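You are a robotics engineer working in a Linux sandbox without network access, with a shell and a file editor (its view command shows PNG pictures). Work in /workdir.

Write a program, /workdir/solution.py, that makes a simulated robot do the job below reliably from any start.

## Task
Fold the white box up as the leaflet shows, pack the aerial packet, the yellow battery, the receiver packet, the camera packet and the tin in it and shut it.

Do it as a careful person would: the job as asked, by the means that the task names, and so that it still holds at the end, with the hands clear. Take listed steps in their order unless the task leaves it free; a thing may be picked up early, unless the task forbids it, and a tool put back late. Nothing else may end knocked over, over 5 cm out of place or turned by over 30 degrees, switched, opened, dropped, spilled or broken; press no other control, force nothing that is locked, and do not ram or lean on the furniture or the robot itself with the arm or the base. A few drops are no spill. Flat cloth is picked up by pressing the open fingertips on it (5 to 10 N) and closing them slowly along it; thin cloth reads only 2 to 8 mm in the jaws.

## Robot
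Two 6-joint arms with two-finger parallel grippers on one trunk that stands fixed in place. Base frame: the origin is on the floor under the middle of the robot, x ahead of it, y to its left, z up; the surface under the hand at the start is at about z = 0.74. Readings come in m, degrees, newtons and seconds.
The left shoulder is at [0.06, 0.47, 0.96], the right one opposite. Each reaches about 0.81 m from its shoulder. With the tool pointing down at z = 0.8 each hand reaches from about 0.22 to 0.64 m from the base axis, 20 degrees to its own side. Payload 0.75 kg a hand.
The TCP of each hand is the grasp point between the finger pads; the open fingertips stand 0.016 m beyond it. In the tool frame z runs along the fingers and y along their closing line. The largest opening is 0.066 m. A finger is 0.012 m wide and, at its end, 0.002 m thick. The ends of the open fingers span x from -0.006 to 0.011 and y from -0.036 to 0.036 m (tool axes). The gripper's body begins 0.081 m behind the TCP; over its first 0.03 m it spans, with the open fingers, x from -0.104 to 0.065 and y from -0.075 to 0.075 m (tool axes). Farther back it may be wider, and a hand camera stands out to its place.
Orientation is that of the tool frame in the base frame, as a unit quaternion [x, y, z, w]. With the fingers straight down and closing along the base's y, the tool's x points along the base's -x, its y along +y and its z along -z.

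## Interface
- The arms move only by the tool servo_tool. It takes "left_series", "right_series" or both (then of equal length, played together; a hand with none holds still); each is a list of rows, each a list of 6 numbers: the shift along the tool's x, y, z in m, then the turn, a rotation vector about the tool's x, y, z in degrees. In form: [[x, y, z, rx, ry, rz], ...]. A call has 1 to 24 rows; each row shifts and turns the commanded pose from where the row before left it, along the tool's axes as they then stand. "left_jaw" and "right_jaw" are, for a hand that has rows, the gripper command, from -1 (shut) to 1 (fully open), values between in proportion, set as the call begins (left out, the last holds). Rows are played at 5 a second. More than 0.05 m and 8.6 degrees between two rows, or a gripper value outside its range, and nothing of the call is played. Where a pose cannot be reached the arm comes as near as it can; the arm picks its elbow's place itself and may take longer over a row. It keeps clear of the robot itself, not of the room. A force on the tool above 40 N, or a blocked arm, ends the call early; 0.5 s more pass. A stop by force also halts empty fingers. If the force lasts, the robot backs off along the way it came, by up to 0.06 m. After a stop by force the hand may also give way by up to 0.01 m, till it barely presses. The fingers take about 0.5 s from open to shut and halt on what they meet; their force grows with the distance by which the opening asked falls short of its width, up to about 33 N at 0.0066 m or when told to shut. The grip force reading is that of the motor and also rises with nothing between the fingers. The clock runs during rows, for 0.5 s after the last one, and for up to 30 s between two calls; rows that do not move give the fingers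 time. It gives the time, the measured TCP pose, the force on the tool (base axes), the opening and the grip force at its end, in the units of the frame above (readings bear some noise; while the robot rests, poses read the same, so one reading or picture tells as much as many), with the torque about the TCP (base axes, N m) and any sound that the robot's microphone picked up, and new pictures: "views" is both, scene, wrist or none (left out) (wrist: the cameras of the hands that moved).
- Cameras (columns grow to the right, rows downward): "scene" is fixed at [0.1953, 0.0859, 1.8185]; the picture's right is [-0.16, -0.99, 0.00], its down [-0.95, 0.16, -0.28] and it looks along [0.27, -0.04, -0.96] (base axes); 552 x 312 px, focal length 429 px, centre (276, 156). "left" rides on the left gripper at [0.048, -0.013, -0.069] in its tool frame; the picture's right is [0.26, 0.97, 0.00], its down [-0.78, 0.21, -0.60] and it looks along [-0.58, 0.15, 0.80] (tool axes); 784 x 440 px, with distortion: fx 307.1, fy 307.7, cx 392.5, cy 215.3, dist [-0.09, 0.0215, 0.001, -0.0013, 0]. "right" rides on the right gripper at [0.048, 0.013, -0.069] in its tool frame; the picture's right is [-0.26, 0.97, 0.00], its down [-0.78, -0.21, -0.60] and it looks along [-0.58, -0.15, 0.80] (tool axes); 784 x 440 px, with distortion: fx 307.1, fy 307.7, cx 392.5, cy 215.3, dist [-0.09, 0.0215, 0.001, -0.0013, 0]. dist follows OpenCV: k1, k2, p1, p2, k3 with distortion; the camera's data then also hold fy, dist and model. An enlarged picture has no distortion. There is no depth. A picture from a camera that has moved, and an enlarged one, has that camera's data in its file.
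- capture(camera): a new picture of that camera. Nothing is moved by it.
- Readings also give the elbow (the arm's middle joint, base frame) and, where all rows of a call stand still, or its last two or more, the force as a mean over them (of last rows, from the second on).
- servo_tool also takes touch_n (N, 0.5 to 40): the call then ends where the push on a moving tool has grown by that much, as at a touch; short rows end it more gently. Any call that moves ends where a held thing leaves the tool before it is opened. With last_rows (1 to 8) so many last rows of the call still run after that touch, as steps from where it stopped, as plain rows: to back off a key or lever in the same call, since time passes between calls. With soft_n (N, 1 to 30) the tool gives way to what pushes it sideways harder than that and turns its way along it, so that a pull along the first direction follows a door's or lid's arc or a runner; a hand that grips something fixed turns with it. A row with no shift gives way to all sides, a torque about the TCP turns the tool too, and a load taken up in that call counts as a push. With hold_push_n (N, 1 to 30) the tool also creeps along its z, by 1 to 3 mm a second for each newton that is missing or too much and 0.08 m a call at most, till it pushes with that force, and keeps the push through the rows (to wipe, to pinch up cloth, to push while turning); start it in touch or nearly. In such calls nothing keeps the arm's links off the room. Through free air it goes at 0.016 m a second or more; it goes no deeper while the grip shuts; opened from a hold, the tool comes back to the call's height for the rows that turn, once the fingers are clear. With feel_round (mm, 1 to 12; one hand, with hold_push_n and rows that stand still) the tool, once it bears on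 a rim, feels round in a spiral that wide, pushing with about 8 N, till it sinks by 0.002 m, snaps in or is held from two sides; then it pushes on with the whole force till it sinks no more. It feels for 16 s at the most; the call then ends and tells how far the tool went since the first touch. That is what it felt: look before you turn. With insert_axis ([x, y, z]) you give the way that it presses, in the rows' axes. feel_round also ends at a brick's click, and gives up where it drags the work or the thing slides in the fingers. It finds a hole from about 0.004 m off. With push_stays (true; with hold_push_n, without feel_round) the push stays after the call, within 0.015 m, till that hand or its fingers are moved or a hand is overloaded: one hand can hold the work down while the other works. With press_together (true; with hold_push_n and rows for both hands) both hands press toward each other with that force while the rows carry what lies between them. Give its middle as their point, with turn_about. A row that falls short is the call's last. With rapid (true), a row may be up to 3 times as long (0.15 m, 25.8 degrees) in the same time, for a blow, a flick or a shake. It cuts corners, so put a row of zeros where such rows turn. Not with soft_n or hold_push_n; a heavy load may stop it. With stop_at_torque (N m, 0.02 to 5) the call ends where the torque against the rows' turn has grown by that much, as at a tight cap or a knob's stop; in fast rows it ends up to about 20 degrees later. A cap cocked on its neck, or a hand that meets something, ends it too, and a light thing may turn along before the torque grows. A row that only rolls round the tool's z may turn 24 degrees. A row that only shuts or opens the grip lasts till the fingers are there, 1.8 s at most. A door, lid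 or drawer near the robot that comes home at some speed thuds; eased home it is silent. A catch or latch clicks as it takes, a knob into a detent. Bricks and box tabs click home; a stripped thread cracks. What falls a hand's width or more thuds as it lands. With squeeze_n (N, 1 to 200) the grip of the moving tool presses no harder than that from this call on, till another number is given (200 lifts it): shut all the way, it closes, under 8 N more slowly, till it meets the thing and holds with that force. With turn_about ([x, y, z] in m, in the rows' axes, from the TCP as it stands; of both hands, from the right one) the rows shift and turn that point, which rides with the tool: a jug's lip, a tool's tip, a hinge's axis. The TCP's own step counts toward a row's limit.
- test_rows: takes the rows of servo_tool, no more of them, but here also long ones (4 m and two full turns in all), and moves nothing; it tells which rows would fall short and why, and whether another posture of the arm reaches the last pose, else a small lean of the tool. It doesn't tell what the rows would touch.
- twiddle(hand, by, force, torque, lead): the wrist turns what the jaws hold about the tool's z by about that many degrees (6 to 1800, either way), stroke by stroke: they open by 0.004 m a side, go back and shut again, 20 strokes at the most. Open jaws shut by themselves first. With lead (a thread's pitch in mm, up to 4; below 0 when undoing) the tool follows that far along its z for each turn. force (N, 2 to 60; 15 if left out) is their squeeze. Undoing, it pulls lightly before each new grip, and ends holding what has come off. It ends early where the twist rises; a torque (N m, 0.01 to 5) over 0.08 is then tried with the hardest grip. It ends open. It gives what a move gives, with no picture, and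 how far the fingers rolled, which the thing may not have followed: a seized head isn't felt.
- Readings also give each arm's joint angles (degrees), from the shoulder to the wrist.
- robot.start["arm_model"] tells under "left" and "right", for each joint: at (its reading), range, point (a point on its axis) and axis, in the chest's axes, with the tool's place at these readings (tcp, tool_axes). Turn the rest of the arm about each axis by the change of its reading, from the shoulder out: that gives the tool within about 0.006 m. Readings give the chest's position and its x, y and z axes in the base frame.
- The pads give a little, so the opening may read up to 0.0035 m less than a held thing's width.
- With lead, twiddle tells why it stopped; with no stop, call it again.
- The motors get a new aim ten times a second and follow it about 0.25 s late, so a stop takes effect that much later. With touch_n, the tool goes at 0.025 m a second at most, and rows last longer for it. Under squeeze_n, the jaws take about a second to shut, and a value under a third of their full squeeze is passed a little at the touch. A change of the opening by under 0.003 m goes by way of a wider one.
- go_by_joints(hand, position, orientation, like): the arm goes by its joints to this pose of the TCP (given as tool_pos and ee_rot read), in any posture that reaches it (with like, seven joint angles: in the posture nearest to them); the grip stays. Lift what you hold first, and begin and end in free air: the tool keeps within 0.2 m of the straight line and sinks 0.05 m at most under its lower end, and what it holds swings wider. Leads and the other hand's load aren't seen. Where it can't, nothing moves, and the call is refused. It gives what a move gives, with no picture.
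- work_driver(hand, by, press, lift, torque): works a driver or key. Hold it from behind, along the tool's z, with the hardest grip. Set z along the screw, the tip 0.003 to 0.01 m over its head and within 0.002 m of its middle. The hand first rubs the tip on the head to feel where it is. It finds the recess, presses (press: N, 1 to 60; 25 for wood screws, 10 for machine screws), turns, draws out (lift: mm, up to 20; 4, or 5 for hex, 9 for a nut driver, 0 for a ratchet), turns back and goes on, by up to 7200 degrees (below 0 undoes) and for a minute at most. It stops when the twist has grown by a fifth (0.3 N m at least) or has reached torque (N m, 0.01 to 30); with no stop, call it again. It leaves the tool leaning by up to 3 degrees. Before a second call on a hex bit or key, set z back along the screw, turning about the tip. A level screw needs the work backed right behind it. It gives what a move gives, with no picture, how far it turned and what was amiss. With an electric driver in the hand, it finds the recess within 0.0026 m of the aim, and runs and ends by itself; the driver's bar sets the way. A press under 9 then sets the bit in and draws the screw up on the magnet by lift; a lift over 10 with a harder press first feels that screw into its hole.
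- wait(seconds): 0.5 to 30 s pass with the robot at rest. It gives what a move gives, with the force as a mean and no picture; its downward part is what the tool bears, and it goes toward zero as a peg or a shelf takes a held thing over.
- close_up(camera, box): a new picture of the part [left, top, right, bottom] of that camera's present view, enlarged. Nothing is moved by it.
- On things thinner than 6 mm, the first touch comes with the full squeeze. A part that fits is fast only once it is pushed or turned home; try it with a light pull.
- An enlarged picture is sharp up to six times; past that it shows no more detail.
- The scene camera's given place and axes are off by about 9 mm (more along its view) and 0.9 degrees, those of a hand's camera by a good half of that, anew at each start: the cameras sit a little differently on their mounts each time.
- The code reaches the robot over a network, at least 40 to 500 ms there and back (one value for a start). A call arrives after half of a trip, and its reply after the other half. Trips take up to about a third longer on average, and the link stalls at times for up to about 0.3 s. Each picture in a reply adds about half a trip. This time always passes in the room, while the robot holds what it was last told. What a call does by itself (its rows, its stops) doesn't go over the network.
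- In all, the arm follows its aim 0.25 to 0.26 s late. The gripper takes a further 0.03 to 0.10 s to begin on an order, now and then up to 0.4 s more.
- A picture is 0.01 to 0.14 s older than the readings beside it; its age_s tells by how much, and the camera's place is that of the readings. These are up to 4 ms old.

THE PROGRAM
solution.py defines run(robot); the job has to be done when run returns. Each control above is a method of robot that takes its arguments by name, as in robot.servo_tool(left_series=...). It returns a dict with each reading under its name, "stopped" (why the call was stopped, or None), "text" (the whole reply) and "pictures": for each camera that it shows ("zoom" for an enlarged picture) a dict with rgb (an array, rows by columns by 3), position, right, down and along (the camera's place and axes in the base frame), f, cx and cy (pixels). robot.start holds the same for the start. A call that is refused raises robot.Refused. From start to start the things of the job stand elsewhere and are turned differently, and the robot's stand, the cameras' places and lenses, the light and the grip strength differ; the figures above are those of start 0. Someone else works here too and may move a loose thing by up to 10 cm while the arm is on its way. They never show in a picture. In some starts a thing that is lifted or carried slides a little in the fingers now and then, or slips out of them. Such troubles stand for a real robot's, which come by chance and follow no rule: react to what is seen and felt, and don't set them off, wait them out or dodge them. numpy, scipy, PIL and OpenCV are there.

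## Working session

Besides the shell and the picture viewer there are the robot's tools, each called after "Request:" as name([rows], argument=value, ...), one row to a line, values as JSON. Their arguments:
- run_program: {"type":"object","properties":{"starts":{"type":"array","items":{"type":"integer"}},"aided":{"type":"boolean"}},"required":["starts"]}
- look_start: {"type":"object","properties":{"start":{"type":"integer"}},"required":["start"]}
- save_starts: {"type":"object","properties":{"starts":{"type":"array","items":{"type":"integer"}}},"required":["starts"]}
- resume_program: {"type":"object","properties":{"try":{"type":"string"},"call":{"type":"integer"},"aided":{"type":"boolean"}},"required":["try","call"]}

Start 0 reads:
t: 0.0
left_tool_pos: [0.4608, 0.2834, 0.9769]
left_ee_rot: [0.0, 1.0, 0.003, -0.005]
left_ft_force: [0.0, 0.1, -0.8]
left_moment: [-0.01, -0.01, 0.01]
left_width: 0.066
left_grasp_force: 0.1
left_joint angles: [25.0, 17.9, 0.0, 81.8, 0.0, 81.1, 25.0]
left_elbow: [0.195, 0.4069, 1.227]
right_tool_pos: [0.3418, -0.0921, 1.0097]
right_ee_rot: [-0.001, 1.0, -0.005, -0.004]
right_ft_force: [0.5, -0.1, -0.2]
right_moment: [0.0, -0.02, -0.03]
right_width: 0.066
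right_grasp_force: 0.1
right_joint angles: [53.3, 23.4, 0.0, 67.0, 0.0, 90.4, 53.2]
right_elbow: [0.164, -0.3309, 1.2121]
chest position: [-0.0001, 0.0, 0.9601]
chest axes: [[1.0, 0.0, 0.0], [0.0, 1.0, 0.0], [0.0, 0.0, 1.0]]
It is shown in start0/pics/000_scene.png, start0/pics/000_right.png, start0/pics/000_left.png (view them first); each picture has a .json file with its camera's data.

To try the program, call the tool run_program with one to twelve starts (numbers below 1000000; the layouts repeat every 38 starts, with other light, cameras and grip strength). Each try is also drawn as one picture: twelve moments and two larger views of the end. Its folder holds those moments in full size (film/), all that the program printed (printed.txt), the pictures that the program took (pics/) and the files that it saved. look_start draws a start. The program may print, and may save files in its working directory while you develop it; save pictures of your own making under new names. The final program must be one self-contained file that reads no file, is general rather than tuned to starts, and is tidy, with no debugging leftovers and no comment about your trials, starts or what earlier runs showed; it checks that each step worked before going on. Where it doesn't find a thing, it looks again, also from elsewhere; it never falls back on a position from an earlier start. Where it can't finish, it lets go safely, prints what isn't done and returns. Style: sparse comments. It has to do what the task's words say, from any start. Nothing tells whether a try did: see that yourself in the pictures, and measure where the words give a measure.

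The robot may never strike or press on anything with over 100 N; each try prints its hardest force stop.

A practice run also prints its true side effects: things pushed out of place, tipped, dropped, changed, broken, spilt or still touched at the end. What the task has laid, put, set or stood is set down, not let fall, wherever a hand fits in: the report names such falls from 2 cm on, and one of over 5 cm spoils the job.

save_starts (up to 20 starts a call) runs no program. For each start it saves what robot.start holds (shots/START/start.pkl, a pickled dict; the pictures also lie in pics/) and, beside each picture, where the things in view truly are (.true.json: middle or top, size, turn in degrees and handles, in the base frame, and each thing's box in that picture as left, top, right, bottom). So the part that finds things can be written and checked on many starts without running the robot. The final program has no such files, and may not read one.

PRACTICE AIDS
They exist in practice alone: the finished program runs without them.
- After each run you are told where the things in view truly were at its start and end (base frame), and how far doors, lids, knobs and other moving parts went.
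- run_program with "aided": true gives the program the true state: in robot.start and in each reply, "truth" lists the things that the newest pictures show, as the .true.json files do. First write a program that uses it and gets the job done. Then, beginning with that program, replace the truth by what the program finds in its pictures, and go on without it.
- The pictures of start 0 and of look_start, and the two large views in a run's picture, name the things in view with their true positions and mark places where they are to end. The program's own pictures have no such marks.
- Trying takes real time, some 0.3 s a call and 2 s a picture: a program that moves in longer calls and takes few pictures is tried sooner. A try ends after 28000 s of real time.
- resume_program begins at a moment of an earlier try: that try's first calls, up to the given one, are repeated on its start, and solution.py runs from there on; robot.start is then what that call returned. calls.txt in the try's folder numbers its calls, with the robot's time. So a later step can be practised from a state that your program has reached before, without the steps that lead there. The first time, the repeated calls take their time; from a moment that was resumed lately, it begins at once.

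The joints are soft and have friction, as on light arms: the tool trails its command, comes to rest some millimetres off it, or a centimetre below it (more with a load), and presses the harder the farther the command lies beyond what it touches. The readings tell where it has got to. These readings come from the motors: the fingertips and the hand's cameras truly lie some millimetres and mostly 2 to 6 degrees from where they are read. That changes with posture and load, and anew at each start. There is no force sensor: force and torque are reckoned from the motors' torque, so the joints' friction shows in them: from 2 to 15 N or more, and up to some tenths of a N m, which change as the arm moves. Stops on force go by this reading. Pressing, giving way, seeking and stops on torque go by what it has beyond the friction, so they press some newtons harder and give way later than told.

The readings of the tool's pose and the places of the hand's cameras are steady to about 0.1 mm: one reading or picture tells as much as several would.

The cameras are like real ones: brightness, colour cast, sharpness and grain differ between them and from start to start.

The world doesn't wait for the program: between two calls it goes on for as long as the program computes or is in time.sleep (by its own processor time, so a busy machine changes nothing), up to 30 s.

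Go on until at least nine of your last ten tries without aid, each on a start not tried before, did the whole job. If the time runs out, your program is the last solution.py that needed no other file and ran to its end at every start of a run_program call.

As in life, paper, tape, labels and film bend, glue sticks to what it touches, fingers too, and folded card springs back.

```bash
cd /workdir; ls -laR . | head -60; cat start0/pics/*.json; nproc; free -g; python3 -V
```

```text
.:
total 16
drwxr-xr-x  4 agent agent 4096 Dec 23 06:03 .
drwxr-xr-x 22 root  root  4096 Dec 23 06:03 ..
drwxr-xr-x  2 agent agent 4096 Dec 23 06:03 pics
drwxr-xr-x  3 agent agent 4096 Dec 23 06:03 start0

./pics:
total 8
drwxr-xr-x 2 agent agent 4096 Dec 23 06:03 .
drwxr-xr-x 4 agent agent 4096 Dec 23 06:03 ..

./start0:
total 12
drwxr-xr-x 3 agent agent 4096 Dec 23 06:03 .
drwxr-xr-x 4 agent agent 4096 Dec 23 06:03 ..
drwxr-xr-x 2 agent agent 4096 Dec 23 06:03 pics

./start0/pics:
total 1220
drwxr-xr-x 2 agent agent   4096 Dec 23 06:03 .
drwxr-xr-x 3 agent agent   4096 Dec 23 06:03 ..
-rw-r--r-- 1 agent agent    272 Jan  1  1970 000_left.json
-rw-r--r-- 1 agent agent 489253 Jan  1  1970 000_left.png
-rw-r--r-- 1 agent agent    276 Jan  1  1970 000_right.json
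-rw-r--r-- 1 agent agent 441666 Jan  1  1970 000_right.png
-rw-r--r-- 1 agent agent    199 Jan  1  1970 000_scene.json
-rw-r--r-- 1 agent agent 294646 Jan  1  1970 000_scene.png
{"position": [0.4138, 0.2701, 1.0463], "right": [-0.257, 0.9664, 0.0092], "down": [0.7812, 0.2021, 0.5908], "along": [0.569, 0.1589, -0.8069], "f": 307.1, "cx": 392.5, "cy": 215.3, "fy": 307.7, "dist": [-0.09, 0.0215, 0.001, -0.0013, 0], "model": "radial", "age_s": 0.104}{"position": [0.2954, -0.0782, 1.0788], "right": [0.254, 0.9671, -0.0114], "down": [0.7795, -0.1977, 0.5944], "along": [0.5727, -0.1598, -0.8041], "f": 307.1, "cx": 392.5, "cy": 215.3, "fy": 307.7, "dist": [-0.09, 0.0215, 0.001, -0.0013, 0], "model": "radial", "age_s": 0.129}{"position": [0.1953, 0.0859, 1.8185], "right": [-0.1627, -0.9867, 0.0], "down": [-0.9486, 0.1564, -0.2752], "along": [0.2716, -0.0448, -0.9614], "f": 428.6, "cx": 276.0, "cy": 156.0, "age_s": 0.108}2
               total        used        free      shared  buff/cache   available
Mem:               3           0           3           0           0           3
Swap:              0           0           0
Python 3.13.15
```

View /workdir/start0/pics/000_scene.png

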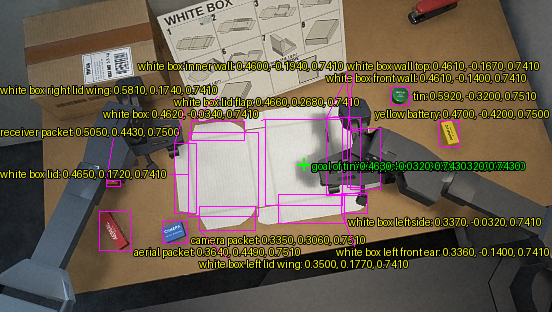

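View /workdir/start0/pics/000_right.png

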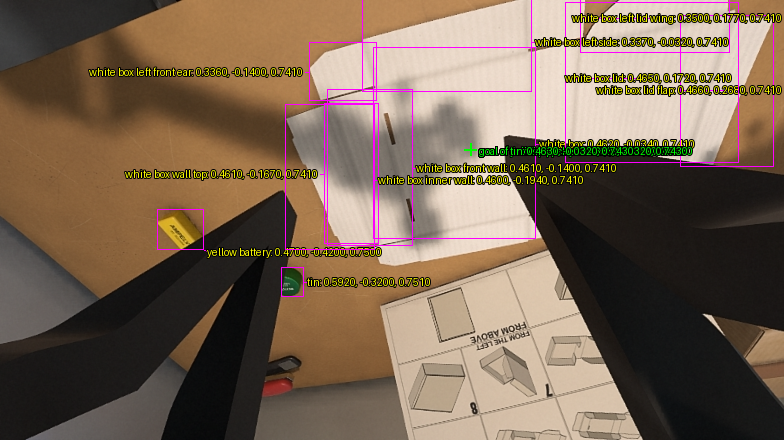

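View /workdir/start0/pics/000_left.png

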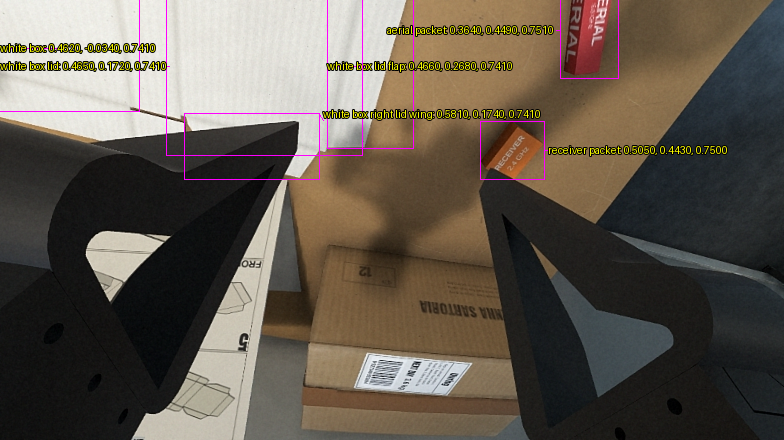

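Request:
save_starts(starts=[0,1,2,3,4,5,6,7,8,9,10,11,12,13,14,15,16,17,18,19])

```text
shots/0: start.pkl, pics/000_scene.true.json, pics/000_right.true.json, pics/000_left.true.json
shots/1: start.pkl, pics/000_scene.true.json, pics/000_right.true.json, pics/000_left.true.json
shots/2: start.pkl, pics/000_scene.true.json, pics/000_right.true.json, pics/000_left.true.json
shots/3: start.pkl, pics/000_scene.true.json, pics/000_right.true.json, pics/000_left.true.json
shots/4: start.pkl, pics/000_scene.true.json, pics/000_right.true.json, pics/000_left.true.json
shots/5: start.pkl, pics/000_scene.true.json, pics/000_right.true.json, pics/000_left.true.json
shots/6: start.pkl, pics/000_scene.true.json, pics/000_right.true.json, pics/000_left.true.json
shots/7: start.pkl, pics/000_scene.true.json, pics/000_right.true.json, pics/000_left.true.json
shots/8: start.pkl, pics/000_scene.true.json, pics/000_right.true.json, pics/000_left.true.json
shots/9: start.pkl, pics/000_scene.true.json, pics/000_right.true.json, pics/000_left.true.json
shots/10: start.pkl, pics/000_scene.true.json, pics/000_right.true.json, pics/000_left.true.json
shots/11: start.pkl, pics/000_scene.true.json, pics/000_right.true.json, pics/000_left.true.json
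shots/12: start.pkl, pics/000_scene.true.json, pics/000_right.true.json, pics/000_left.true.json
shots/13: start.pkl, pics/000_scene.true.json, pics/000_right.true.json, pics/000_left.true.json
shots/14: start.pkl, pics/000_scene.true.json, pics/000_right.true.json, pics/000_left.true.json
shots/15: start.pkl, pics/000_scene.true.json, pics/000_right.true.json, pics/000_left.true.json
shots/16: start.pkl, pics/000_scene.true.json, pics/000_right.true.json, pics/000_left.true.json
shots/17: start.pkl, pics/000_scene.true.json, pics/000_right.true.json, pics/000_left.true.json
shots/18: start.pkl, pics/000_scene.true.json, pics/000_right.true.json, pics/000_left.true.json
shots/19: start.pkl, pics/000_scene.true.json, pics/000_right.true.json, pics/000_left.true.json
```

Request:
save_starts(starts=[20,21,22,23,24,25,26,27,28,29,30,31,32,33,34,35,36,37])

```text
shots/20: start.pkl, pics/000_scene.true.json, pics/000_right.true.json, pics/000_left.true.json
shots/21: start.pkl, pics/000_scene.true.json, pics/000_right.true.json, pics/000_left.true.json
shots/22: start.pkl, pics/000_scene.true.json, pics/000_right.true.json, pics/000_left.true.json
shots/23: start.pkl, pics/000_scene.true.json, pics/000_right.true.json, pics/000_left.true.json
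shots/24: start.pkl, pics/000_scene.true.json, pics/000_right.true.json, pics/000_left.true.json
shots/25: start.pkl, pics/000_scene.true.json, pics/000_right.true.json, pics/000_left.true.json
shots/26: start.pkl, pics/000_scene.true.json, pics/000_right.true.json, pics/000_left.true.json
shots/27: start.pkl, pics/000_scene.true.json, pics/000_right.true.json, pics/000_left.true.json
shots/28: start.pkl, pics/000_scene.true.json, pics/000_right.true.json, pics/000_left.true.json
shots/29: start.pkl, pics/000_scene.true.json, pics/000_right.true.json, pics/000_left.true.json
shots/30: start.pkl, pics/000_scene.true.json, pics/000_right.true.json, pics/000_left.true.json
shots/31: start.pkl, pics/000_scene.true.json, pics/000_right.true.json, pics/000_left.true.json
shots/32: start.pkl, pics/000_scene.true.json, pics/000_right.true.json, pics/000_left.true.json
shots/33: start.pkl, pics/000_scene.true.json, pics/000_right.true.json, pics/000_left.true.json
shots/34: start.pkl, pics/000_scene.true.json, pics/000_right.true.json, pics/000_left.true.json
shots/35: start.pkl, pics/000_scene.true.json, pics/000_right.true.json, pics/000_left.true.json
shots/36: start.pkl, pics/000_scene.true.json, pics/000_right.true.json, pics/000_left.true.json
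shots/37: start.pkl, pics/000_scene.true.json, pics/000_right.true.json, pics/000_left.true.json
```

```bash
cd /workdir; ls shots/0 shots/0/pics; cat shots/0/pics/000_scene.true.json; python3 -c "
import pickle
d=pickle.load(open('shots/0/start.pkl','rb'))
for k,v in d.items():
    if k=='pictures':
        for c,p in v.items(): print(c,{a:(b.shape if a=='rgb' else b) for a,b in p.items()})
    else: print(k,repr(v))
"; pip list 2>/dev/null
```

```text
shots/0:
pics
start.pkl

shots/0/pics:
000_left.json
000_left.png
000_left.true.json
000_right.json
000_right.png
000_right.true.json
000_scene.json
000_scene.png
000_scene.true.json
{"time_s": 0.0, "things": [{"name": "white box", "centre": [0.462, -0.034, 0.741], "size": [0.203, 0.163, 0.003], "yaw": -1.0, "tilt": 0, "foot_top_z": [0.74, 0.743], "box": [265, 119, 342, 205]}, {"name": "aerial packet", "centre": [0.364, 0.449, 0.751], "size": [0.096, 0.024, 0.022], "yaw": 26.0, "tilt": 0, "foot_top_z": [0.74, 0.762], "box": [99, 211, 130, 250]}, {"name": "white box inside", "top": [0.463, -0.032, 0.743], "size": [0.176, 0.126], "yaw": -1.0}, {"name": "yellow battery", "centre": [0.47, -0.42, 0.75], "size": [0.067, 0.03, 0.021], "yaw": 4.0, "tilt": 0, "foot_top_z": [0.74, 0.761], "box": [439, 120, 459, 146]}, {"name": "receiver packet", "centre": [0.505, 0.443, 0.75], "size": [0.054, 0.038, 0.02], "yaw": 167.0, "tilt": 0, "foot_top_z": [0.74, 0.76], "box": [106, 180, 120, 186]}, {"name": "camera packet", "centre": [0.335, 0.306, 0.751], "size": [0.048, 0.036, 0.022], "yaw": -78.0, "tilt": 0, "foot_top_z": [0.74, 0.762], "box": [162, 221, 187, 243]}, {"name": "tin", "centre": [0.592, -0.32, 0.751], "size": [0.043, 0.043, 0.022], "yaw": -103.0, "tilt": 0, "foot_top_z": [0.74, 0.762], "box": [391, 87, 409, 105]}, {"name": "white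 box lid flap", "centre": [0.466, 0.268, 0.741], "handles": [[0.466, 0.281, 0.741]], "moves": "turns", "axis": [1.0, -0.01, 0.0], "pivot": [0.466, 0.249, 0.741], "now": 0.0, "shut_open": [90.0, 0.0], "box": [174, 143, 196, 213]}, {"name": "white box lid", "centre": [0.465, 0.172, 0.741], "moves": "turns", "axis": [1.0, -0.01, 0.0], "pivot": [0.464, 0.096, 0.741], "now": 0.0, "shut_open": [90.0, 0.0], "box": [188, 132, 258, 216]}, {"name": "white box left front ear", "centre": [0.336, -0.14, 0.741], "handles": [[0.345, -0.163, 0.741]], "moves": "turns", "axis": [-1.0, 0.01, 0.0], "pivot": [0.335, -0.111, 0.741], "now": -0.0, "shut_open": [90.0, 0.0], "box": [341, 193, 367, 213]}, {"name": "white box left side", "centre": [0.337, -0.032, 0.741], "moves": "turns", "axis": [0.01, 1.0, 0.0], "pivot": [0.361, -0.033, 0.741], "now": 0.0, "shut_open": [90.0, 0.0], "box": [278, 194, 344, 223]}, {"name": "white box left lid wing", "centre": [0.35, 0.177, 0.741], "handles": [[0.336, 0.188, 0.741]], "moves": "turns", "axis": [0.01, 1.0, 0.0], "pivot": [0.368, 0.174, 0.741], "now": 0.0, "shut_open": [90.0, 0.0], "box": [199, 206, 255, 230]}, {"name": "white box right lid wing", "centre": [0.581, 0.174, 0.741], "handles": [[0.594, 0.185, 0.741]], "moves": "turns", "axis": [-0.01, -1.0, 0.0], "pivot": [0.562, 0.171, 0.741], "now": 0.0, "shut_open": [90.0, 0.0], "box": [191, 121, 244, 140]}, {"name": "white box front wall", "centre": [0.461, -0.14, 0.741], "moves": "turns", "axis": [-1.0, 0.01, 0.0], "pivot": [0.461, -0.116, 0.741], "now": -0.0, "shut_open": [90.0, 0.0], "box": [326, 117, 360, 195]}, {"name": "white box wall top", "centre": [0.461, -0.167, 0.741], "moves": "turns", "axis": [-1.0, 0.01, 0.0], "pivot": [0.461, -0.164, 0.741], "now": -0.0, "shut_open": [90.0, 0.0], "box":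 [347, 130, 360, 187]}, {"name": "white box inner wall", "centre": [0.46, -0.194, 0.741], "handles": [[0.46, -0.21, 0.741]], "moves": "turns", "axis": [-1.0, 0.01, 0.0], "pivot": [0.461, -0.17, 0.741], "now": -0.0, "shut_open": [90.0, 0.0], "box": [350, 128, 380, 189]}]}stopped None
text 't: 0.0\nleft_tool_pos: [0.4608, 0.2834, 0.9769]\nleft_ee_rot: [0.0, 1.0, 0.003, -0.005]\nleft_ft_force: [0.0, 0.1, -0.8]\nleft_moment: [-0.01, -0.01, 0.01]\nleft_width: 0.066\nleft_grasp_force: 0.1\nleft_joint angles: [25.0, 17.9, 0.0, 81.8, 0.0, 81.1, 25.0]\nleft_elbow: [0.195, 0.4069, 1.227]\nright_tool_pos: [0.3418, -0.0921, 1.0097]\nright_ee_rot: [-0.001, 1.0, -0.005, -0.004]\nright_ft_force: [0.5, -0.1, -0.2]\nright_moment: [0.0, -0.02, -0.03]\nright_width: 0.066\nright_grasp_force: 0.1\nright_joint angles: [53.3, 23.4, 0.0, 67.0, 0.0, 90.4, 53.2]\nright_elbow: [0.164, -0.3309, 1.2121]\nchest position: [-0.0001, 0.0, 0.9601]\nchest axes: [[1.0, 0.0, 0.0], [0.0, 1.0, 0.0], [0.0, 0.0, 1.0]]'
t 0.0
left_tool_pos [0.4608, 0.2834, 0.9769]
left_ee_rot [0.0, 1.0, 0.003, -0.005]
left_ft_force [0.0, 0.1, -0.8]
left_moment [-0.01, -0.01, 0.01]
left_width 0.066
left_grasp_force 0.1
left_joint angles [25.0, 17.9, 0.0, 81.8, 0.0, 81.1, 25.0]
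left_elbow [0.195, 0.4069, 1.227]
right_tool_pos [0.3418, -0.0921, 1.0097]
right_ee_rot [-0.001, 1.0, -0.005, -0.004]
right_ft_force [0.5, -0.1, -0.2]
right_moment [0.0, -0.02, -0.03]
right_width 0.066
right_grasp_force 0.1
right_joint angles [53.3, 23.4, 0.0, 67.0, 0.0, 90.4, 53.2]
right_elbow [0.164, -0.3309, 1.2121]
chest position [-0.0001, 0.0, 0.9601]
chest axes [[1.0, 0.0, 0.0], [0.0, 1.0, 0.0], [0.0, 0.0, 1.0]]
scene {'position': array([0.1953, 0.0859, 1.8185]), 'right': array([-0.1627, -0.9867,  0.    ]), 'down': array([-0.9486,  0.1564, -0.2752]), 'along': array([ 0.2716, -0.0448, -0.9614]), 'f': 428.6, 'cx': 276.0, 'cy': 156.0, 'age_s': 0.108, 'rgb': (312, 552, 3)}
right {'position': array([ 0.2954, -0.0782,  1.0788]), 'right': array([ 0.254 ,  0.9671, -0.0114]), 'down': array([ 0.7795, -0.1977,  0.5944]), 'along': array([ 0.5727, -0.1598, -0.8041]), 'f': 307.1, 'cx': 392.5, 'cy': 215.3, 'fy': 307.7, 'dist': array([-0.09  ,  0.0215,  0.001 , -0.0013,  0.    ]), 'model': 'radial', 'age_s': 0.129, 'rgb': (440, 784, 3)}
left {'position': array([0.4138, 0.2701, 1.0463]), 'right': array([-0.257 ,  0.9664,  0.0092]), 'down': array([0.7812, 0.2021, 0.5908]), 'along': array([ 0.569 ,  0.1589, -0.8069]), 'f': 307.1, 'cx': 392.5, 'cy': 215.3, 'fy': 307.7, 'dist': array([-0.09  ,  0.0215,  0.001 , -0.0013,  0.    ]), 'model': 'radial', 'age_s': 0.104, 'rgb': (440, 784, 3)}
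arm_model {'left': {'at': [25.0, 17.91, 0.0, 81.79, -0.04, 81.05, 24.98], 'range': [[-175.0, 175.0], [-104.0, 70.0], [0.0, 0.0], [2.0, 178.0], [-175.0, 175.0], [-105.0, 126.0], [-175.0, 175.0]], 'point': [[0.06, 0.47, -0.048], [0.06, 0.47, 0.0], [0.06, 0.47, 0.0], [0.195, 0.4071, 0.2671], [0.3736, 0.3237, 0.2334], [0.463, 0.2821, 0.2166], [0.4618, 0.2827, 0.1119]], 'axis': [[0.0, 0.0, -1.0], [0.4226, 0.9063, 0.0], [0.0, 0.0, 0.0], [0.4226, 0.9063, 0.0], [-0.8933, 0.4166, 0.1685], [0.4228, 0.9062, 0.0008], [0.0116, -0.0062, 0.9999]], 'slides': [False, False, False, False, False, False, False], 'tcp': [0.4607, 0.2833, 0.0169], 'tool_axes': [[-0.9999, -0.0003, 0.0108], [-0.0002, 1.0, 0.0062], [-0.0108, 0.0062, -0.9999]]}, 'right': {'at': [53.31, 23.42, 0.0, 66.97, -0.03, 90.38, 53.18], 'range': [[-175.0, 175.0], [-104.0, 70.0], [0.0, 0.0], [2.0, 178.0], [-175.0, 175.0], [-105.0, 126.0], [-175.0, 175.0]], 'point': [[0.06, -0.47, -0.0481], [0.06, -0.47, 0.0], [0.06, -0.47, 0.0], [0.1639, -0.3306, 0.2516], [0.2834, -0.1702, 0.2503], [0.3432, -0.09, 0.2496], [0.3424, -0.0912, 0.1448]], 'axis': [[0.0, 0.0, 1.0], [-0.8018, 0.5975, 0.0], [0.0, 0.0, 0.0], [-0.8018, 0.5975, 0.0], [0.5975, 0.8018, -0.0068], [-0.8018, 0.5975, -0.0005], [-0.0076, -0.0111, -0.9999]], 'slides': [False, False, False, False, False, False, False], 'tcp': [0.3417, -0.0922, 0.0498], 'tool_axes': [[-1.0, -0.0013, 0.0069], [-0.0014, 0.9999, -0.0111], [-0.0068, -0.0111, -0.9999]]}}
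```

```bash
cd /workdir; mkdir -p v; cat > mont.py <<'E'
import sys,cv2,numpy as np
def mont(files,cols,out,scale=1.0,labels=None):
    ims=[cv2.imread(f) if isinstance(f,str) else f for f in files]
    ims=[cv2.resize(i,None,fx=scale,fy=scale,interpolation=cv2.INTER_AREA if scale<1 else cv2.INTER_CUBIC) for i in ims]
    h=max(i.shape[0] for i in ims);w=max(i.shape[1] for i in ims)
    rows=(len(ims)+cols-1)//cols
    M=np.zeros((rows*h,cols*w,3),np.uint8)
    for k,i in enumerate(ims):
        i=i.copy()
        l=labels[k] if labels else (files[k][-28:] if isinstance(files[k],str) else str(k))
        cv2.putText(i,l,(3,14),0,0.45,(0,255,255),1)
        M[k//cols*h:k//cols*h+i.shape[0],k%cols*w:k%cols*w+i.shape[1]]=i
    cv2.imwrite(out,M)
if __name__=='__main__':
    mont(sys.argv[4:],int(sys.argv[2]),sys.argv[1],float(sys.argv[3]))
E
python3 mont.py v/a.png 3 1 shots/{0..11}/pics/000_scene.png
python3 - <<'E'
import json
for s in range(38):
    t=json.load(open(f'/workdir/shots/{s}/pics/000_scene.true.json'))['things']
    d={x['name']:x for x in t}
    o=f'{s:2d} '
    for n in ['white box','aerial packet','yellow battery','receiver packet','camera packet','tin']:
        if n in d: x=d[n]; o+=f"{n[:3]} {x['centre'][0]:.3f},{x['centre'][1]:.3f} {x['yaw']:.0f} {[int(v*1000) for v in x['size']]}| ".replace(', ',',')
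        else: o+=f'{n[:3]} -- | '
    print(o, d['white box']['foot_top_z'])
E
```

```text
 0 whi 0.462,-0.034 -1 [203,163,3]| aer 0.364,0.449 26 [96,24,22]| yel 0.470,-0.420 4 [67,30,21]| rec 0.505,0.443 167 [54,38,20]| cam 0.335,0.306 -78 [48,36,22]| tin 0.592,-0.320 -103 [43,43,22]|  [0.74, 0.743]
 1 whi 0.346,-0.079 25 [203,163,3]| aer 0.379,0.455 0 [96,24,22]| yel 0.522,-0.290 83 [67,30,21]| rec 0.281,0.438 110 [54,38,20]| cam 0.395,0.263 1 [48,36,22]| tin 0.373,-0.332 -180 [43,43,22]|  [0.74, 0.743]
 2 whi 0.436,-0.075 -3 [203,163,3]| aer 0.511,0.369 101 [96,24,22]| yel -- | rec 0.297,0.250 78 [54,38,20]| cam 0.614,0.237 -15 [48,36,22]| tin 0.290,-0.359 -37 [43,43,22]|  [0.74, 0.743]
 3 whi 0.372,-0.104 -10 [203,163,3]| aer 0.592,0.356 -15 [96,24,22]| yel 0.613,-0.311 46 [67,30,21]| rec 0.421,0.342 -170 [54,38,20]| cam 0.300,0.340 -102 [48,36,22]| tin 0.309,-0.378 93 [43,43,22]|  [0.74, 0.743]
 4 whi 0.390,-0.062 30 [203,163,3]| aer 0.468,0.285 86 [96,24,22]| yel 0.448,-0.330 -164 [67,30,21]| rec 0.296,0.417 -54 [54,38,20]| cam 0.442,0.440 147 [48,36,22]| tin 0.609,-0.253 -76 [43,43,22]|  [0.74, 0.743]
 5 whi 0.380,0.049 0 [203,163,3]| aer 0.410,0.491 1 [96,24,22]| yel 0.355,-0.265 160 [67,30,21]| rec 0.634,0.430 -98 [54,38,20]| cam 0.463,0.415 157 [48,36,22]| tin 0.563,-0.208 -25 [43,43,22]|  [0.74, 0.743]
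 6 whi 0.388,-0.015 -28 [203,163,3]| aer 0.553,0.349 -11 [96,24,22]| yel 0.442,-0.360 -71 [67,30,21]| rec 0.439,0.381 -172 [54,38,20]| cam 0.366,0.366 19 [48,36,22]| tin 0.555,-0.362 173 [43,43,22]|  [0.74, 0.743]
 7 whi 0.393,-0.015 14 [203,163,3]| aer 0.553,0.230 -97 [96,24,22]| yel 0.502,-0.397 99 [67,30,21]| rec 0.618,0.365 -91 [54,38,20]| cam 0.423,0.392 -84 [48,36,22]| tin 0.357,-0.329 21 [43,43,22]|  [0.74, 0.743]
 8 whi 0.374,-0.098 -16 [203,163,3]| aer 0.442,0.296 -117 [96,24,22]| yel 0.543,-0.446 -152 [67,30,21]| rec 0.575,0.346 -71 [54,38,20]| cam 0.313,0.270 172 [48,36,22]| tin 0.313,-0.468 117 [43,43,22]|  [0.74, 0.743]
 9 whi 0.406,-0.065 -5 [203,163,3]| aer 0.555,0.364 133 [96,24,22]| yel 0.314,-0.410 108 [67,30,21]| rec 0.301,0.372 -95 [54,38,20]| cam 0.367,0.508 -70 [48,36,22]| tin 0.480,-0.374 -159 [43,43,22]|  [0.74, 0.743]
10 whi 0.460,0.026 -23 [203,163,3]| aer 0.542,0.458 -160 [96,24,22]| yel 0.512,-0.473 145 [67,30,21]| rec 0.443,0.437 -150 [54,38,20]| cam 0.355,0.319 109 [48,36,22]| tin 0.470,-0.305 -180 [43,43,22]|  [0.74, 0.743]
11 whi 0.419,0.008 -27 [203,163,3]| aer 0.568,0.382 122 [96,24,22]| yel 0.390,-0.326 -42 [67,30,21]| rec 0.296,0.389 25 [54,38,20]| cam 0.476,0.471 97 [48,36,22]| tin 0.605,-0.226 -102 [43,43,22]|  [0.74, 0.743]
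12 whi 0.401,-0.135 21 [203,163,3]| aer 0.642,0.190 -4 [96,24,22]| yel 0.505,-0.478 127 [67,30,21]| rec 0.517,0.181 164 [54,38,20]| cam 0.292,0.287 -144 [48,36,22]| tin 0.419,-0.389 -104 [43,43,22]|  [0.74, 0.743]
13 whi 0.358,0.034 1 [203,163,3]| aer 0.310,0.456 -83 [96,24,22]| yel 0.540,-0.193 -65 [67,30,21]| rec 0.563,0.361 23 [54,38,20]| cam 0.471,0.482 -92 [48,36,22]| tin 0.388,-0.363 84 [43,43,22]|  [0.74, 0.743]
14 whi 0.354,-0.110 -1 [203,163,3]| aer 0.597,0.324 87 [96,24,22]| yel 0.652,-0.323 20 [67,30,21]| rec 0.511,0.414 103 [54,38,20]| cam 0.424,0.319 170 [48,36,22]| tin 0.312,-0.410 -15 [43,43,22]|  [0.74, 0.743]
15 whi 0.437,-0.120 28 [203,163,3]| aer 0.347,0.349 -1 [96,24,22]| yel 0.391,-0.360 -28 [67,30,21]| rec 0.605,0.168 -102 [54,38,20]| cam 0.676,0.132 -112 [48,36,22]| tin 0.500,-0.490 -134 [43,43,22]|  [0.74, 0.743]
16 whi 0.396,-0.051 -14 [203,163,3]| aer 0.524,0.417 151 [96,24,22]| yel 0.496,-0.289 -36 [67,30,21]| rec 0.350,0.376 -138 [54,38,20]| cam 0.606,0.221 -88 [48,36,22]| tin 0.493,-0.398 -137 [43,43,22]|  [0.74, 0.743]
17 whi 0.401,-0.033 17 [203,163,3]| aer 0.530,0.205 -103 [96,24,22]| yel 0.348,-0.341 91 [67,30,21]| rec 0.438,0.323 155 [54,38,20]| cam 0.329,0.418 -21 [48,36,22]| tin 0.370,-0.447 -77 [43,43,22]|  [0.74, 0.743]
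18 whi 0.405,-0.149 3 [203,163,3]| aer 0.607,0.366 -115 [96,24,22]| yel 0.558,-0.426 37 [67,30,21]| rec 0.333,0.219 -92 [54,38,20]| cam 0.484,0.286 39 [48,36,22]| tin 0.380,-0.396 -25 [43,43,22]|  [0.74, 0.743]
19 whi 0.477,-0.048 7 [203,163,3]| aer 0.477,0.356 109 [96,24,22]| yel 0.334,-0.288 142 [67,30,21]| rec 0.305,0.300 -109 [54,38,20]| cam 0.355,0.369 -8 [48,36,22]| tin 0.449,-0.318 95 [43,43,22]|  [0.74, 0.743]
20 whi 0.342,-0.096 26 [203,163,3]| aer 0.391,0.242 -58 [96,24,22]| yel 0.442,-0.307 -167 [67,30,21]| rec 0.296,0.430 128 [54,38,20]| cam 0.288,0.289 160 [48,36,22]| tin 0.530,-0.382 85 [43,43,22]|  [0.74, 0.743]
21 whi 0.442,-0.114 -9 [203,163,3]| aer 0.587,0.349 -151 [96,24,22]| yel 0.593,-0.285 48 [67,30,21]| rec 0.397,0.428 -46 [54,38,20]| cam 0.442,0.329 27 [48,36,22]| tin 0.473,-0.446 -165 [43,43,22]|  [0.74, 0.743]
22 whi 0.426,-0.058 3 [203,163,3]| aer 0.440,0.466 49 [96,24,22]| yel 0.415,-0.302 79 [67,30,21]| rec 0.337,0.324 -170 [54,38,20]| cam 0.580,0.454 113 [48,36,22]| tin 0.341,-0.291 -51 [43,43,22]|  [0.74, 0.743]
23 whi 0.395,-0.097 20 [203,163,3]| aer 0.363,0.392 -121 [96,24,22]| yel 0.504,-0.402 -18 [67,30,21]| rec 0.474,0.401 -124 [54,38,20]| cam 0.475,0.215 150 [48,36,22]| tin 0.509,-0.321 105 [43,43,22]|  [0.74, 0.743]
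24 whi 0.412,-0.004 156 [203,163,3]| aer 0.514,0.416 -180 [96,24,22]| yel 0.540,-0.279 3 [67,30,21]| rec 0.350,0.418 -70 [54,38,20]| cam 0.561,0.234 0 [48,36,22]| tin -- |  [0.74, 0.743]
25 whi 0.394,-0.149 11 [203,163,3]| aer 0.532,0.182 180 [96,24,22]| yel 0.641,-0.454 -63 [67,30,21]| rec 0.409,0.450 130 [54,38,20]| cam 0.351,0.328 93 [48,36,22]| tin 0.339,-0.416 147 [43,43,22]|  [0.74, 0.743]
26 whi 0.293,-0.151 -22 [203,163,3]| aer 0.472,0.209 12 [96,24,22]| yel 0.441,-0.319 -111 [67,30,21]| rec 0.291,0.215 -5 [54,38,20]| cam 0.357,0.326 90 [48,36,22]| tin 0.381,-0.508 -109 [43,43,22]|  [0.74, 0.743]
27 whi 0.393,-0.039 4 [203,163,3]| aer 0.479,0.329 104 [96,24,22]| yel 0.448,-0.387 -67 [67,30,21]| rec 0.333,0.532 -108 [54,38,20]| cam 0.462,0.424 -20 [48,36,22]| tin 0.296,-0.329 -160 [43,43,22]|  [0.74, 0.743]
28 whi 0.385,0.031 26 [203,163,3]| aer 0.695,0.252 -23 [96,24,22]| yel 0.336,-0.283 81 [67,30,21]| rec 0.488,0.345 -115 [54,38,20]| cam 0.368,0.457 69 [48,36,22]| tin 0.551,-0.391 -18 [43,43,22]|  [0.74, 0.743]
29 whi 0.326,-0.074 7 [203,163,3]| aer 0.465,0.239 109 [96,24,22]| yel 0.373,-0.460 61 [67,30,21]| rec -- | cam 0.318,0.398 165 [48,36,22]| tin 0.526,-0.271 -91 [43,43,22]|  [0.74, 0.743]
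30 whi 0.408,0.050 -170 [203,163,3]| aer 0.503,0.484 -77 [96,24,22]| yel 0.419,-0.447 -175 [67,30,21]| rec 0.528,0.276 31 [54,38,20]| cam 0.339,0.300 131 [48,36,22]| tin 0.300,-0.443 -98 [43,43,22]|  [0.74, 0.743]
31 whi 0.322,-0.138 11 [203,163,3]| aer 0.303,0.448 -11 [96,24,22]| yel 0.504,-0.418 165 [67,30,21]| rec 0.443,0.185 58 [54,38,20]| cam 0.530,0.219 -149 [48,36,22]| tin 0.535,-0.274 82 [43,43,22]|  [0.74, 0.743]
32 whi 0.351,-0.106 11 [203,163,3]| aer 0.307,0.334 102 [96,24,22]| yel 0.541,-0.366 -165 [67,30,21]| rec 0.472,0.387 141 [54,38,20]| cam 0.439,0.257 -18 [48,36,22]| tin 0.447,-0.544 39 [43,43,22]|  [0.74, 0.743]
33 whi 0.468,-0.106 37 [203,163,3]| aer 0.567,0.172 43 [96,24,22]| yel 0.334,-0.473 159 [67,30,21]| rec 0.339,0.286 -27 [54,38,20]| cam 0.605,0.072 -84 [48,36,22]| tin 0.299,-0.583 -25 [43,43,22]|  [0.74, 0.743]
34 whi 0.482,-0.048 9 [203,163,3]| aer 0.282,0.278 -97 [96,24,22]| yel 0.434,-0.352 38 [67,30,21]| rec 0.368,0.364 -149 [54,38,20]| cam 0.511,0.374 -113 [48,36,22]| tin 0.318,-0.421 65 [43,43,22]|  [0.74, 0.743]
35 whi 0.465,-0.080 31 [203,163,3]| aer 0.566,0.279 104 [96,24,22]| yel 0.396,-0.515 80 [67,30,21]| rec 0.675,0.311 136 [54,38,20]| cam 0.389,0.299 -97 [48,36,22]| tin 0.436,-0.361 -48 [43,43,22]|  [0.74, 0.743]
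36 whi 0.374,-0.108 1 [203,163,3]| aer 0.581,0.215 -66 [96,24,22]| yel 0.612,-0.409 -94 [67,30,21]| rec 0.472,0.350 -111 [54,38,20]| cam 0.502,0.242 166 [48,36,22]| tin 0.358,-0.455 77 [43,43,22]|  [0.74, 0.743]
37 whi 0.387,-0.103 9 [203,163,3]| aer 0.491,0.354 102 [96,24,22]| yel 0.306,-0.378 -97 [67,30,21]| rec 0.369,0.317 160 [54,38,20]| cam 0.293,0.268 -131 [48,36,22]| tin 0.498,-0.376 -84 [43,43,22]|  [0.74, 0.743]
```

View /workdir/v/a.png

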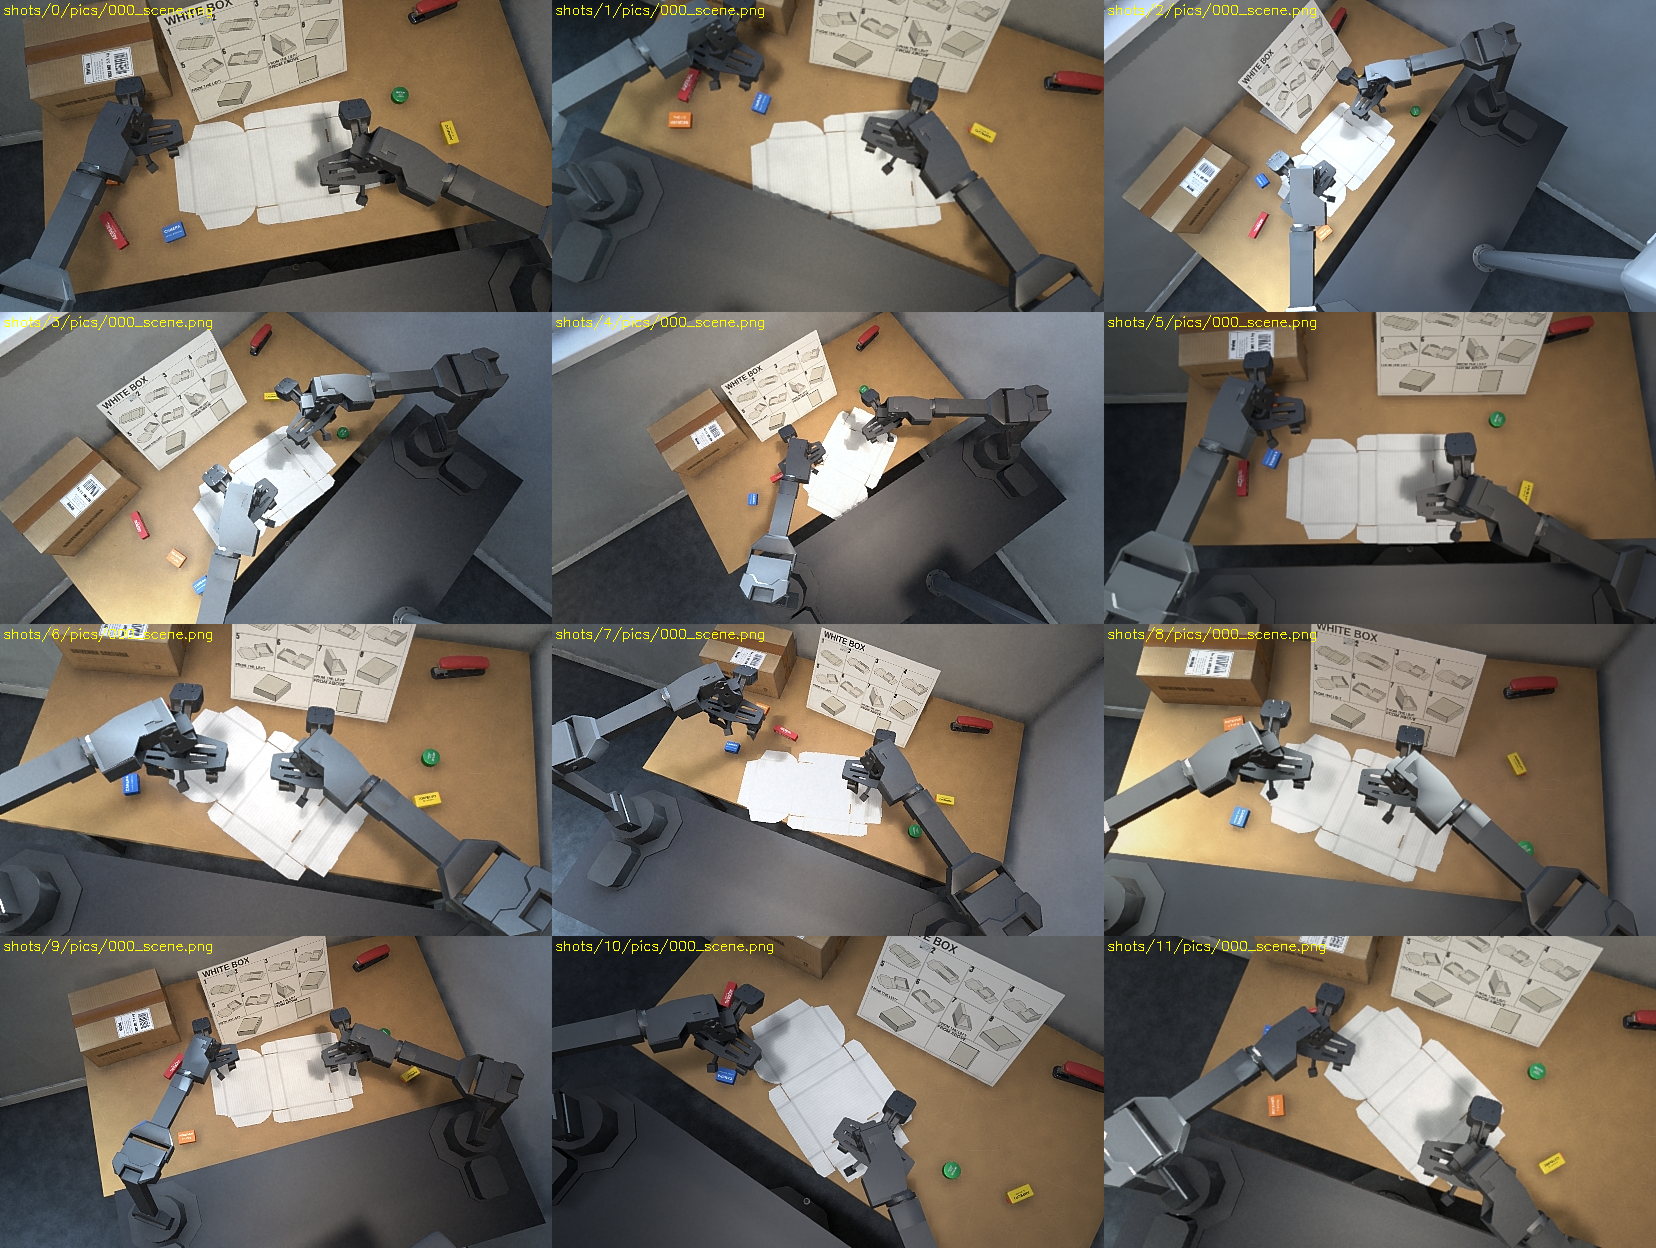

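```bash
cd /workdir; python3 mont.py v/a.png 3 1 shots/{12..23}/pics/000_scene.png;  python3 mont.py v/b.png 3 1 shots/{24..37}/pics/000_scene.png
python3 - <<'E'
import json,pickle,numpy as np
for s in range(38):
    d=pickle.load(open(f'/workdir/shots/{s}/start.pkl','rb'))
    p=d['pictures']
    print(s,d['chest position'],d['left_tool_pos'],d['right_tool_pos'],p['scene']['position'],p['scene']['f'],p['scene']['rgb'].shape,p['left']['f'],p['left']['rgb'].shape,d['arm_model']['left']['point'][1])
E
```

```text
0 [-0.0001, 0.0, 0.9601] [0.4608, 0.2834, 0.9769] [0.3418, -0.0921, 1.0097] [0.1953 0.0859 1.8185] 428.6 (312, 552, 3) 307.1 (440, 784, 3) [0.06, 0.47, 0.0]
1 [-0.0001, -0.0001, 0.96] [0.3569, 0.2666, 1.0189] [0.3443, -0.0821, 0.9817] [ 0.1417 -0.0021  1.8063] 425.4 (312, 552, 3) 307.1 (440, 784, 3) [0.06, 0.47, 0.0]
2 [-0.0001, 0.0001, 0.9601] [0.314, 0.1646, 1.0742] [0.3821, -0.1703, 0.9817] [0.1305 0.1727 1.8149] 277.0 (312, 552, 3) 307.1 (440, 784, 3) [0.06, 0.47, 0.0]
3 [-0.0001, -0.0001, 0.9599] [0.2719, 0.1012, 1.0613] [0.3179, -0.1564, 1.0533] [0.1344 0.1605 1.7849] 298.8 (312, 552, 3) 307.1 (440, 784, 3) [0.06, 0.47, 0.0]
4 [0.0002, -0.0001, 0.9601] [0.3767, 0.1804, 0.978] [0.3396, -0.0984, 0.9857] [0.1693 0.2187 1.7949] 244.0 (312, 552, 3) 307.1 (440, 784, 3) [0.06, 0.47, 0.0]
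5 [0.0, 0.0001, 0.9601] [0.461, 0.3322, 1.0158] [0.2893, -0.0199, 1.0478] [0.21   0.1168 1.7779] 384.4 (312, 552, 3) 307.1 (440, 784, 3) [0.06, 0.47, 0.0]
6 [-0.0002, -0.0, 0.9597] [0.3202, 0.1517, 1.0331] [0.3463, -0.0711, 0.9692] [ 0.0801 -0.0293  1.7564] 428.6 (312, 552, 3) 307.1 (440, 784, 3) [0.06, 0.47, 0.0]
7 [-0.0, 0.0002, 0.96] [0.354, 0.2227, 1.0696] [0.3262, -0.1375, 1.0297] [ 0.06   -0.1277  1.7554] 297.2 (312, 552, 3) 307.1 (440, 784, 3) [0.06, 0.47, 0.0]
8 [0.0, 0.0002, 0.9599] [0.3388, 0.1048, 1.0399] [0.3252, -0.1404, 1.0235] [ 0.0917 -0.129   1.8295] 428.6 (312, 552, 3) 307.1 (440, 784, 3) [0.06, 0.47, 0.0]
9 [0.0, 0.0002, 0.9601] [0.4186, 0.2177, 0.9709] [0.3235, -0.1434, 1.0227] [-0.0349  0.1553  2.1609] 428.6 (312, 552, 3) 307.1 (440, 784, 3) [0.06, 0.47, 0.0]
10 [-0.0001, -0.0, 0.9599] [0.3504, 0.2281, 1.0152] [0.3357, -0.1113, 0.9868] [ 0.1996 -0.1045  1.8404] 428.6 (312, 552, 3) 307.1 (440, 784, 3) [0.06, 0.47, 0.0]
11 [0.0001, -0.0, 0.9601] [0.4158, 0.2668, 0.9754] [0.2846, -0.0554, 1.0605] [0.257  0.0614 1.8122] 414.4 (312, 552, 3) 307.1 (440, 784, 3) [0.06, 0.47, 0.0]
12 [0.0001, -0.0001, 0.96] [0.3495, 0.0553, 0.9993] [0.3674, -0.1997, 0.9833] [0.3743 0.7647 1.1925] 406.7 (312, 552, 3) 307.1 (440, 784, 3) [0.06, 0.47, 0.0]
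13 [-0.0, -0.0, 0.96] [0.4427, 0.3923, 1.0573] [0.2893, -0.0241, 1.0438] [-0.1328  0.0341  2.1006] 428.6 (312, 552, 3) 307.1 (440, 784, 3) [0.06, 0.47, 0.0]
14 [0.0, -0.0, 0.9599] [0.3294, 0.1305, 1.0325] [0.2706, -0.1032, 1.0688] [0.1436 0.0195 1.8611] 414.5 (312, 552, 3) 307.1 (440, 784, 3) [0.06, 0.47, 0.0]
15 [0.0, -0.0001, 0.9598] [0.3581, 0.6755, 0.9791] [0.3642, -0.2056, 1.0118] [-0.0601  0.1264  2.2341] 428.6 (312, 552, 3) 307.1 (440, 784, 3) [0.06, 0.47, 0.0]
16 [0.0001, -0.0, 0.96] [0.3731, 0.1878, 1.0078] [0.3298, -0.1279, 1.0072] [-0.0871 -0.0588  2.0986] 428.6 (312, 552, 3) 307.1 (440, 784, 3) [0.06, 0.47, 0.0]
17 [0.0001, 0.0001, 0.9599] [0.3257, 0.1403, 1.0307] [0.3207, -0.1507, 1.0521] [-0.0344  0.1409  2.1675] 428.6 (312, 552, 3) 307.1 (440, 784, 3) [0.06, 0.47, 0.0]
18 [-0.0001, -0.0, 0.9599] [0.3419, 0.0923, 1.0114] [0.3197, -0.1528, 1.0673] [0.1695 0.0783 1.8382] 327.1 (312, 552, 3) 307.1 (440, 784, 3) [0.06, 0.47, 0.0]
19 [0.0, 0.0001, 0.96] [0.3708, 0.1933, 1.0009] [0.3282, -0.1318, 1.0364] [0.1227 0.0353 1.7446] 288.4 (312, 552, 3) 307.1 (440, 784, 3) [0.06, 0.47, 0.0]
20 [0.0001, 0.0002, 0.9601] [0.3797, 0.175, 0.9939] [0.2752, -0.0917, 1.0547] [0.1051 0.0402 1.8471] 397.3 (312, 552, 3) 307.1 (440, 784, 3) [0.06, 0.47, 0.0]
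21 [-0.0001, 0.0001, 0.96] [0.3657, 0.2036, 1.045] [0.3731, -0.1883, 0.982] [0.2171 0.1661 1.8273] 378.5 (312, 552, 3) 307.1 (440, 784, 3) [0.06, 0.47, 0.0]
22 [-0.0002, 0.0002, 0.9601] [0.4462, 0.2965, 0.9733] [0.3392, -0.1021, 1.0012] [0.2001 0.1892 1.7962] 294.2 (312, 552, 3) 307.1 (440, 784, 3) [0.06, 0.47, 0.0]
23 [-0.0, -0.0001, 0.96] [0.3213, 0.1489, 1.0108] [0.3205, -0.1504, 1.0274] [0.0499 0.2102 2.1276] 428.6 (312, 552, 3) 307.1 (440, 784, 3) [0.06, 0.47, 0.0]
24 [0.0001, -0.0, 0.9599] [0.4064, 0.2416, 0.9816] [0.3367, -0.109, 1.013] [0.2407 0.3173 1.8196] 287.0 (312, 552, 3) 307.1 (440, 784, 3) [0.06, 0.47, 0.0]
25 [0.0, 0.0001, 0.96] [0.3464, 0.0743, 0.9966] [0.346, -0.2354, 0.9886] [0.1043 0.2093 1.8801] 359.1 (312, 552, 3) 307.1 (440, 784, 3) [0.06, 0.47, 0.0]
26 [0.0, -0.0, 0.96] [0.3452, 0.0788, 0.9801] [0.3467, -0.281, 1.0548] [ 0.0055 -0.1218  1.7929] 428.6 (312, 552, 3) 307.1 (440, 784, 3) [0.06, 0.47, 0.0]
27 [-0.0, -0.0, 0.9598] [0.365, 0.2042, 0.9888] [0.3318, -0.1241, 1.0017] [0.0613 0.0812 2.2306] 428.6 (312, 552, 3) 307.1 (440, 784, 3) [0.06, 0.47, 0.0]
28 [0.0002, -0.0002, 0.9601] [0.3196, 0.1526, 1.0296] [0.3885, -0.1522, 0.9455] [0.1732 0.089  1.8114] 395.7 (312, 552, 3) 307.1 (440, 784, 3) [0.06, 0.47, 0.0]
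29 [-0.0, 0.0, 0.96] [0.3864, 0.1601, 0.973] [0.3415, -0.0913, 1.0266] [ 0.03   -0.2433  1.8023] 376.7 (312, 552, 3) 307.1 (440, 784, 3) [0.06, 0.47, 0.0]
30 [-0.0001, -0.0002, 0.96] [0.362, 0.2097, 0.9952] [0.3421, -0.0903, 1.0318] [-0.006  -0.2581  2.1944] 421.1 (312, 552, 3) 307.1 (440, 784, 3) [0.06, 0.47, 0.0]
31 [0.0, 0.0, 0.9599] [0.3226, 0.1461, 1.012] [0.2663, -0.1161, 1.0653] [0.1648 0.2321 1.8317] 259.9 (312, 552, 3) 307.1 (440, 784, 3) [0.06, 0.47, 0.0]
32 [-0.0, 0.0001, 0.9599] [0.3209, 0.1508, 1.0634] [0.3162, -0.1602, 1.0513] [-0.0143  0.1421  2.1861] 428.6 (312, 552, 3) 307.1 (440, 784, 3) [0.06, 0.47, 0.0]
33 [-0.0, -0.0, 0.96] [0.3767, 0.649, 1.035] [0.4231, -0.3653, 1.0395] [-0.013  -0.0227  1.9712] 359.8 (312, 552, 3) 307.1 (440, 784, 3) [0.06, 0.47, 0.0]
34 [-0.0002, -0.0001, 0.9601] [0.3979, 0.2322, 1.0113] [0.3776, -0.18, 0.9938] [0.0405 0.0818 1.822 ] 354.0 (312, 552, 3) 307.1 (440, 784, 3) [0.06, 0.47, 0.0]
35 [0.0, -0.0001, 0.96] [0.2792, 0.0794, 1.0666] [0.3077, -0.176, 1.0617] [-0.4946  0.7382  2.052 ] 428.6 (312, 552, 3) 307.1 (440, 784, 3) [0.06, 0.47, 0.0]
36 [0.0001, -0.0, 0.9601] [0.34, 0.099, 1.0157] [0.3592, -0.2138, 0.9823] [ 0.0847 -0.0519  2.1765] 428.6 (312, 552, 3) 307.1 (440, 784, 3) [0.06, 0.47, 0.0]
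37 [-0.0, -0.0001, 0.96] [0.3235, 0.1453, 1.0028] [0.3761, -0.1835, 1.008] [-0.0215 -0.1507  2.1502] 428.6 (312, 552, 3) 307.1 (440, 784, 3) [0.06, 0.47, 0.0]
```

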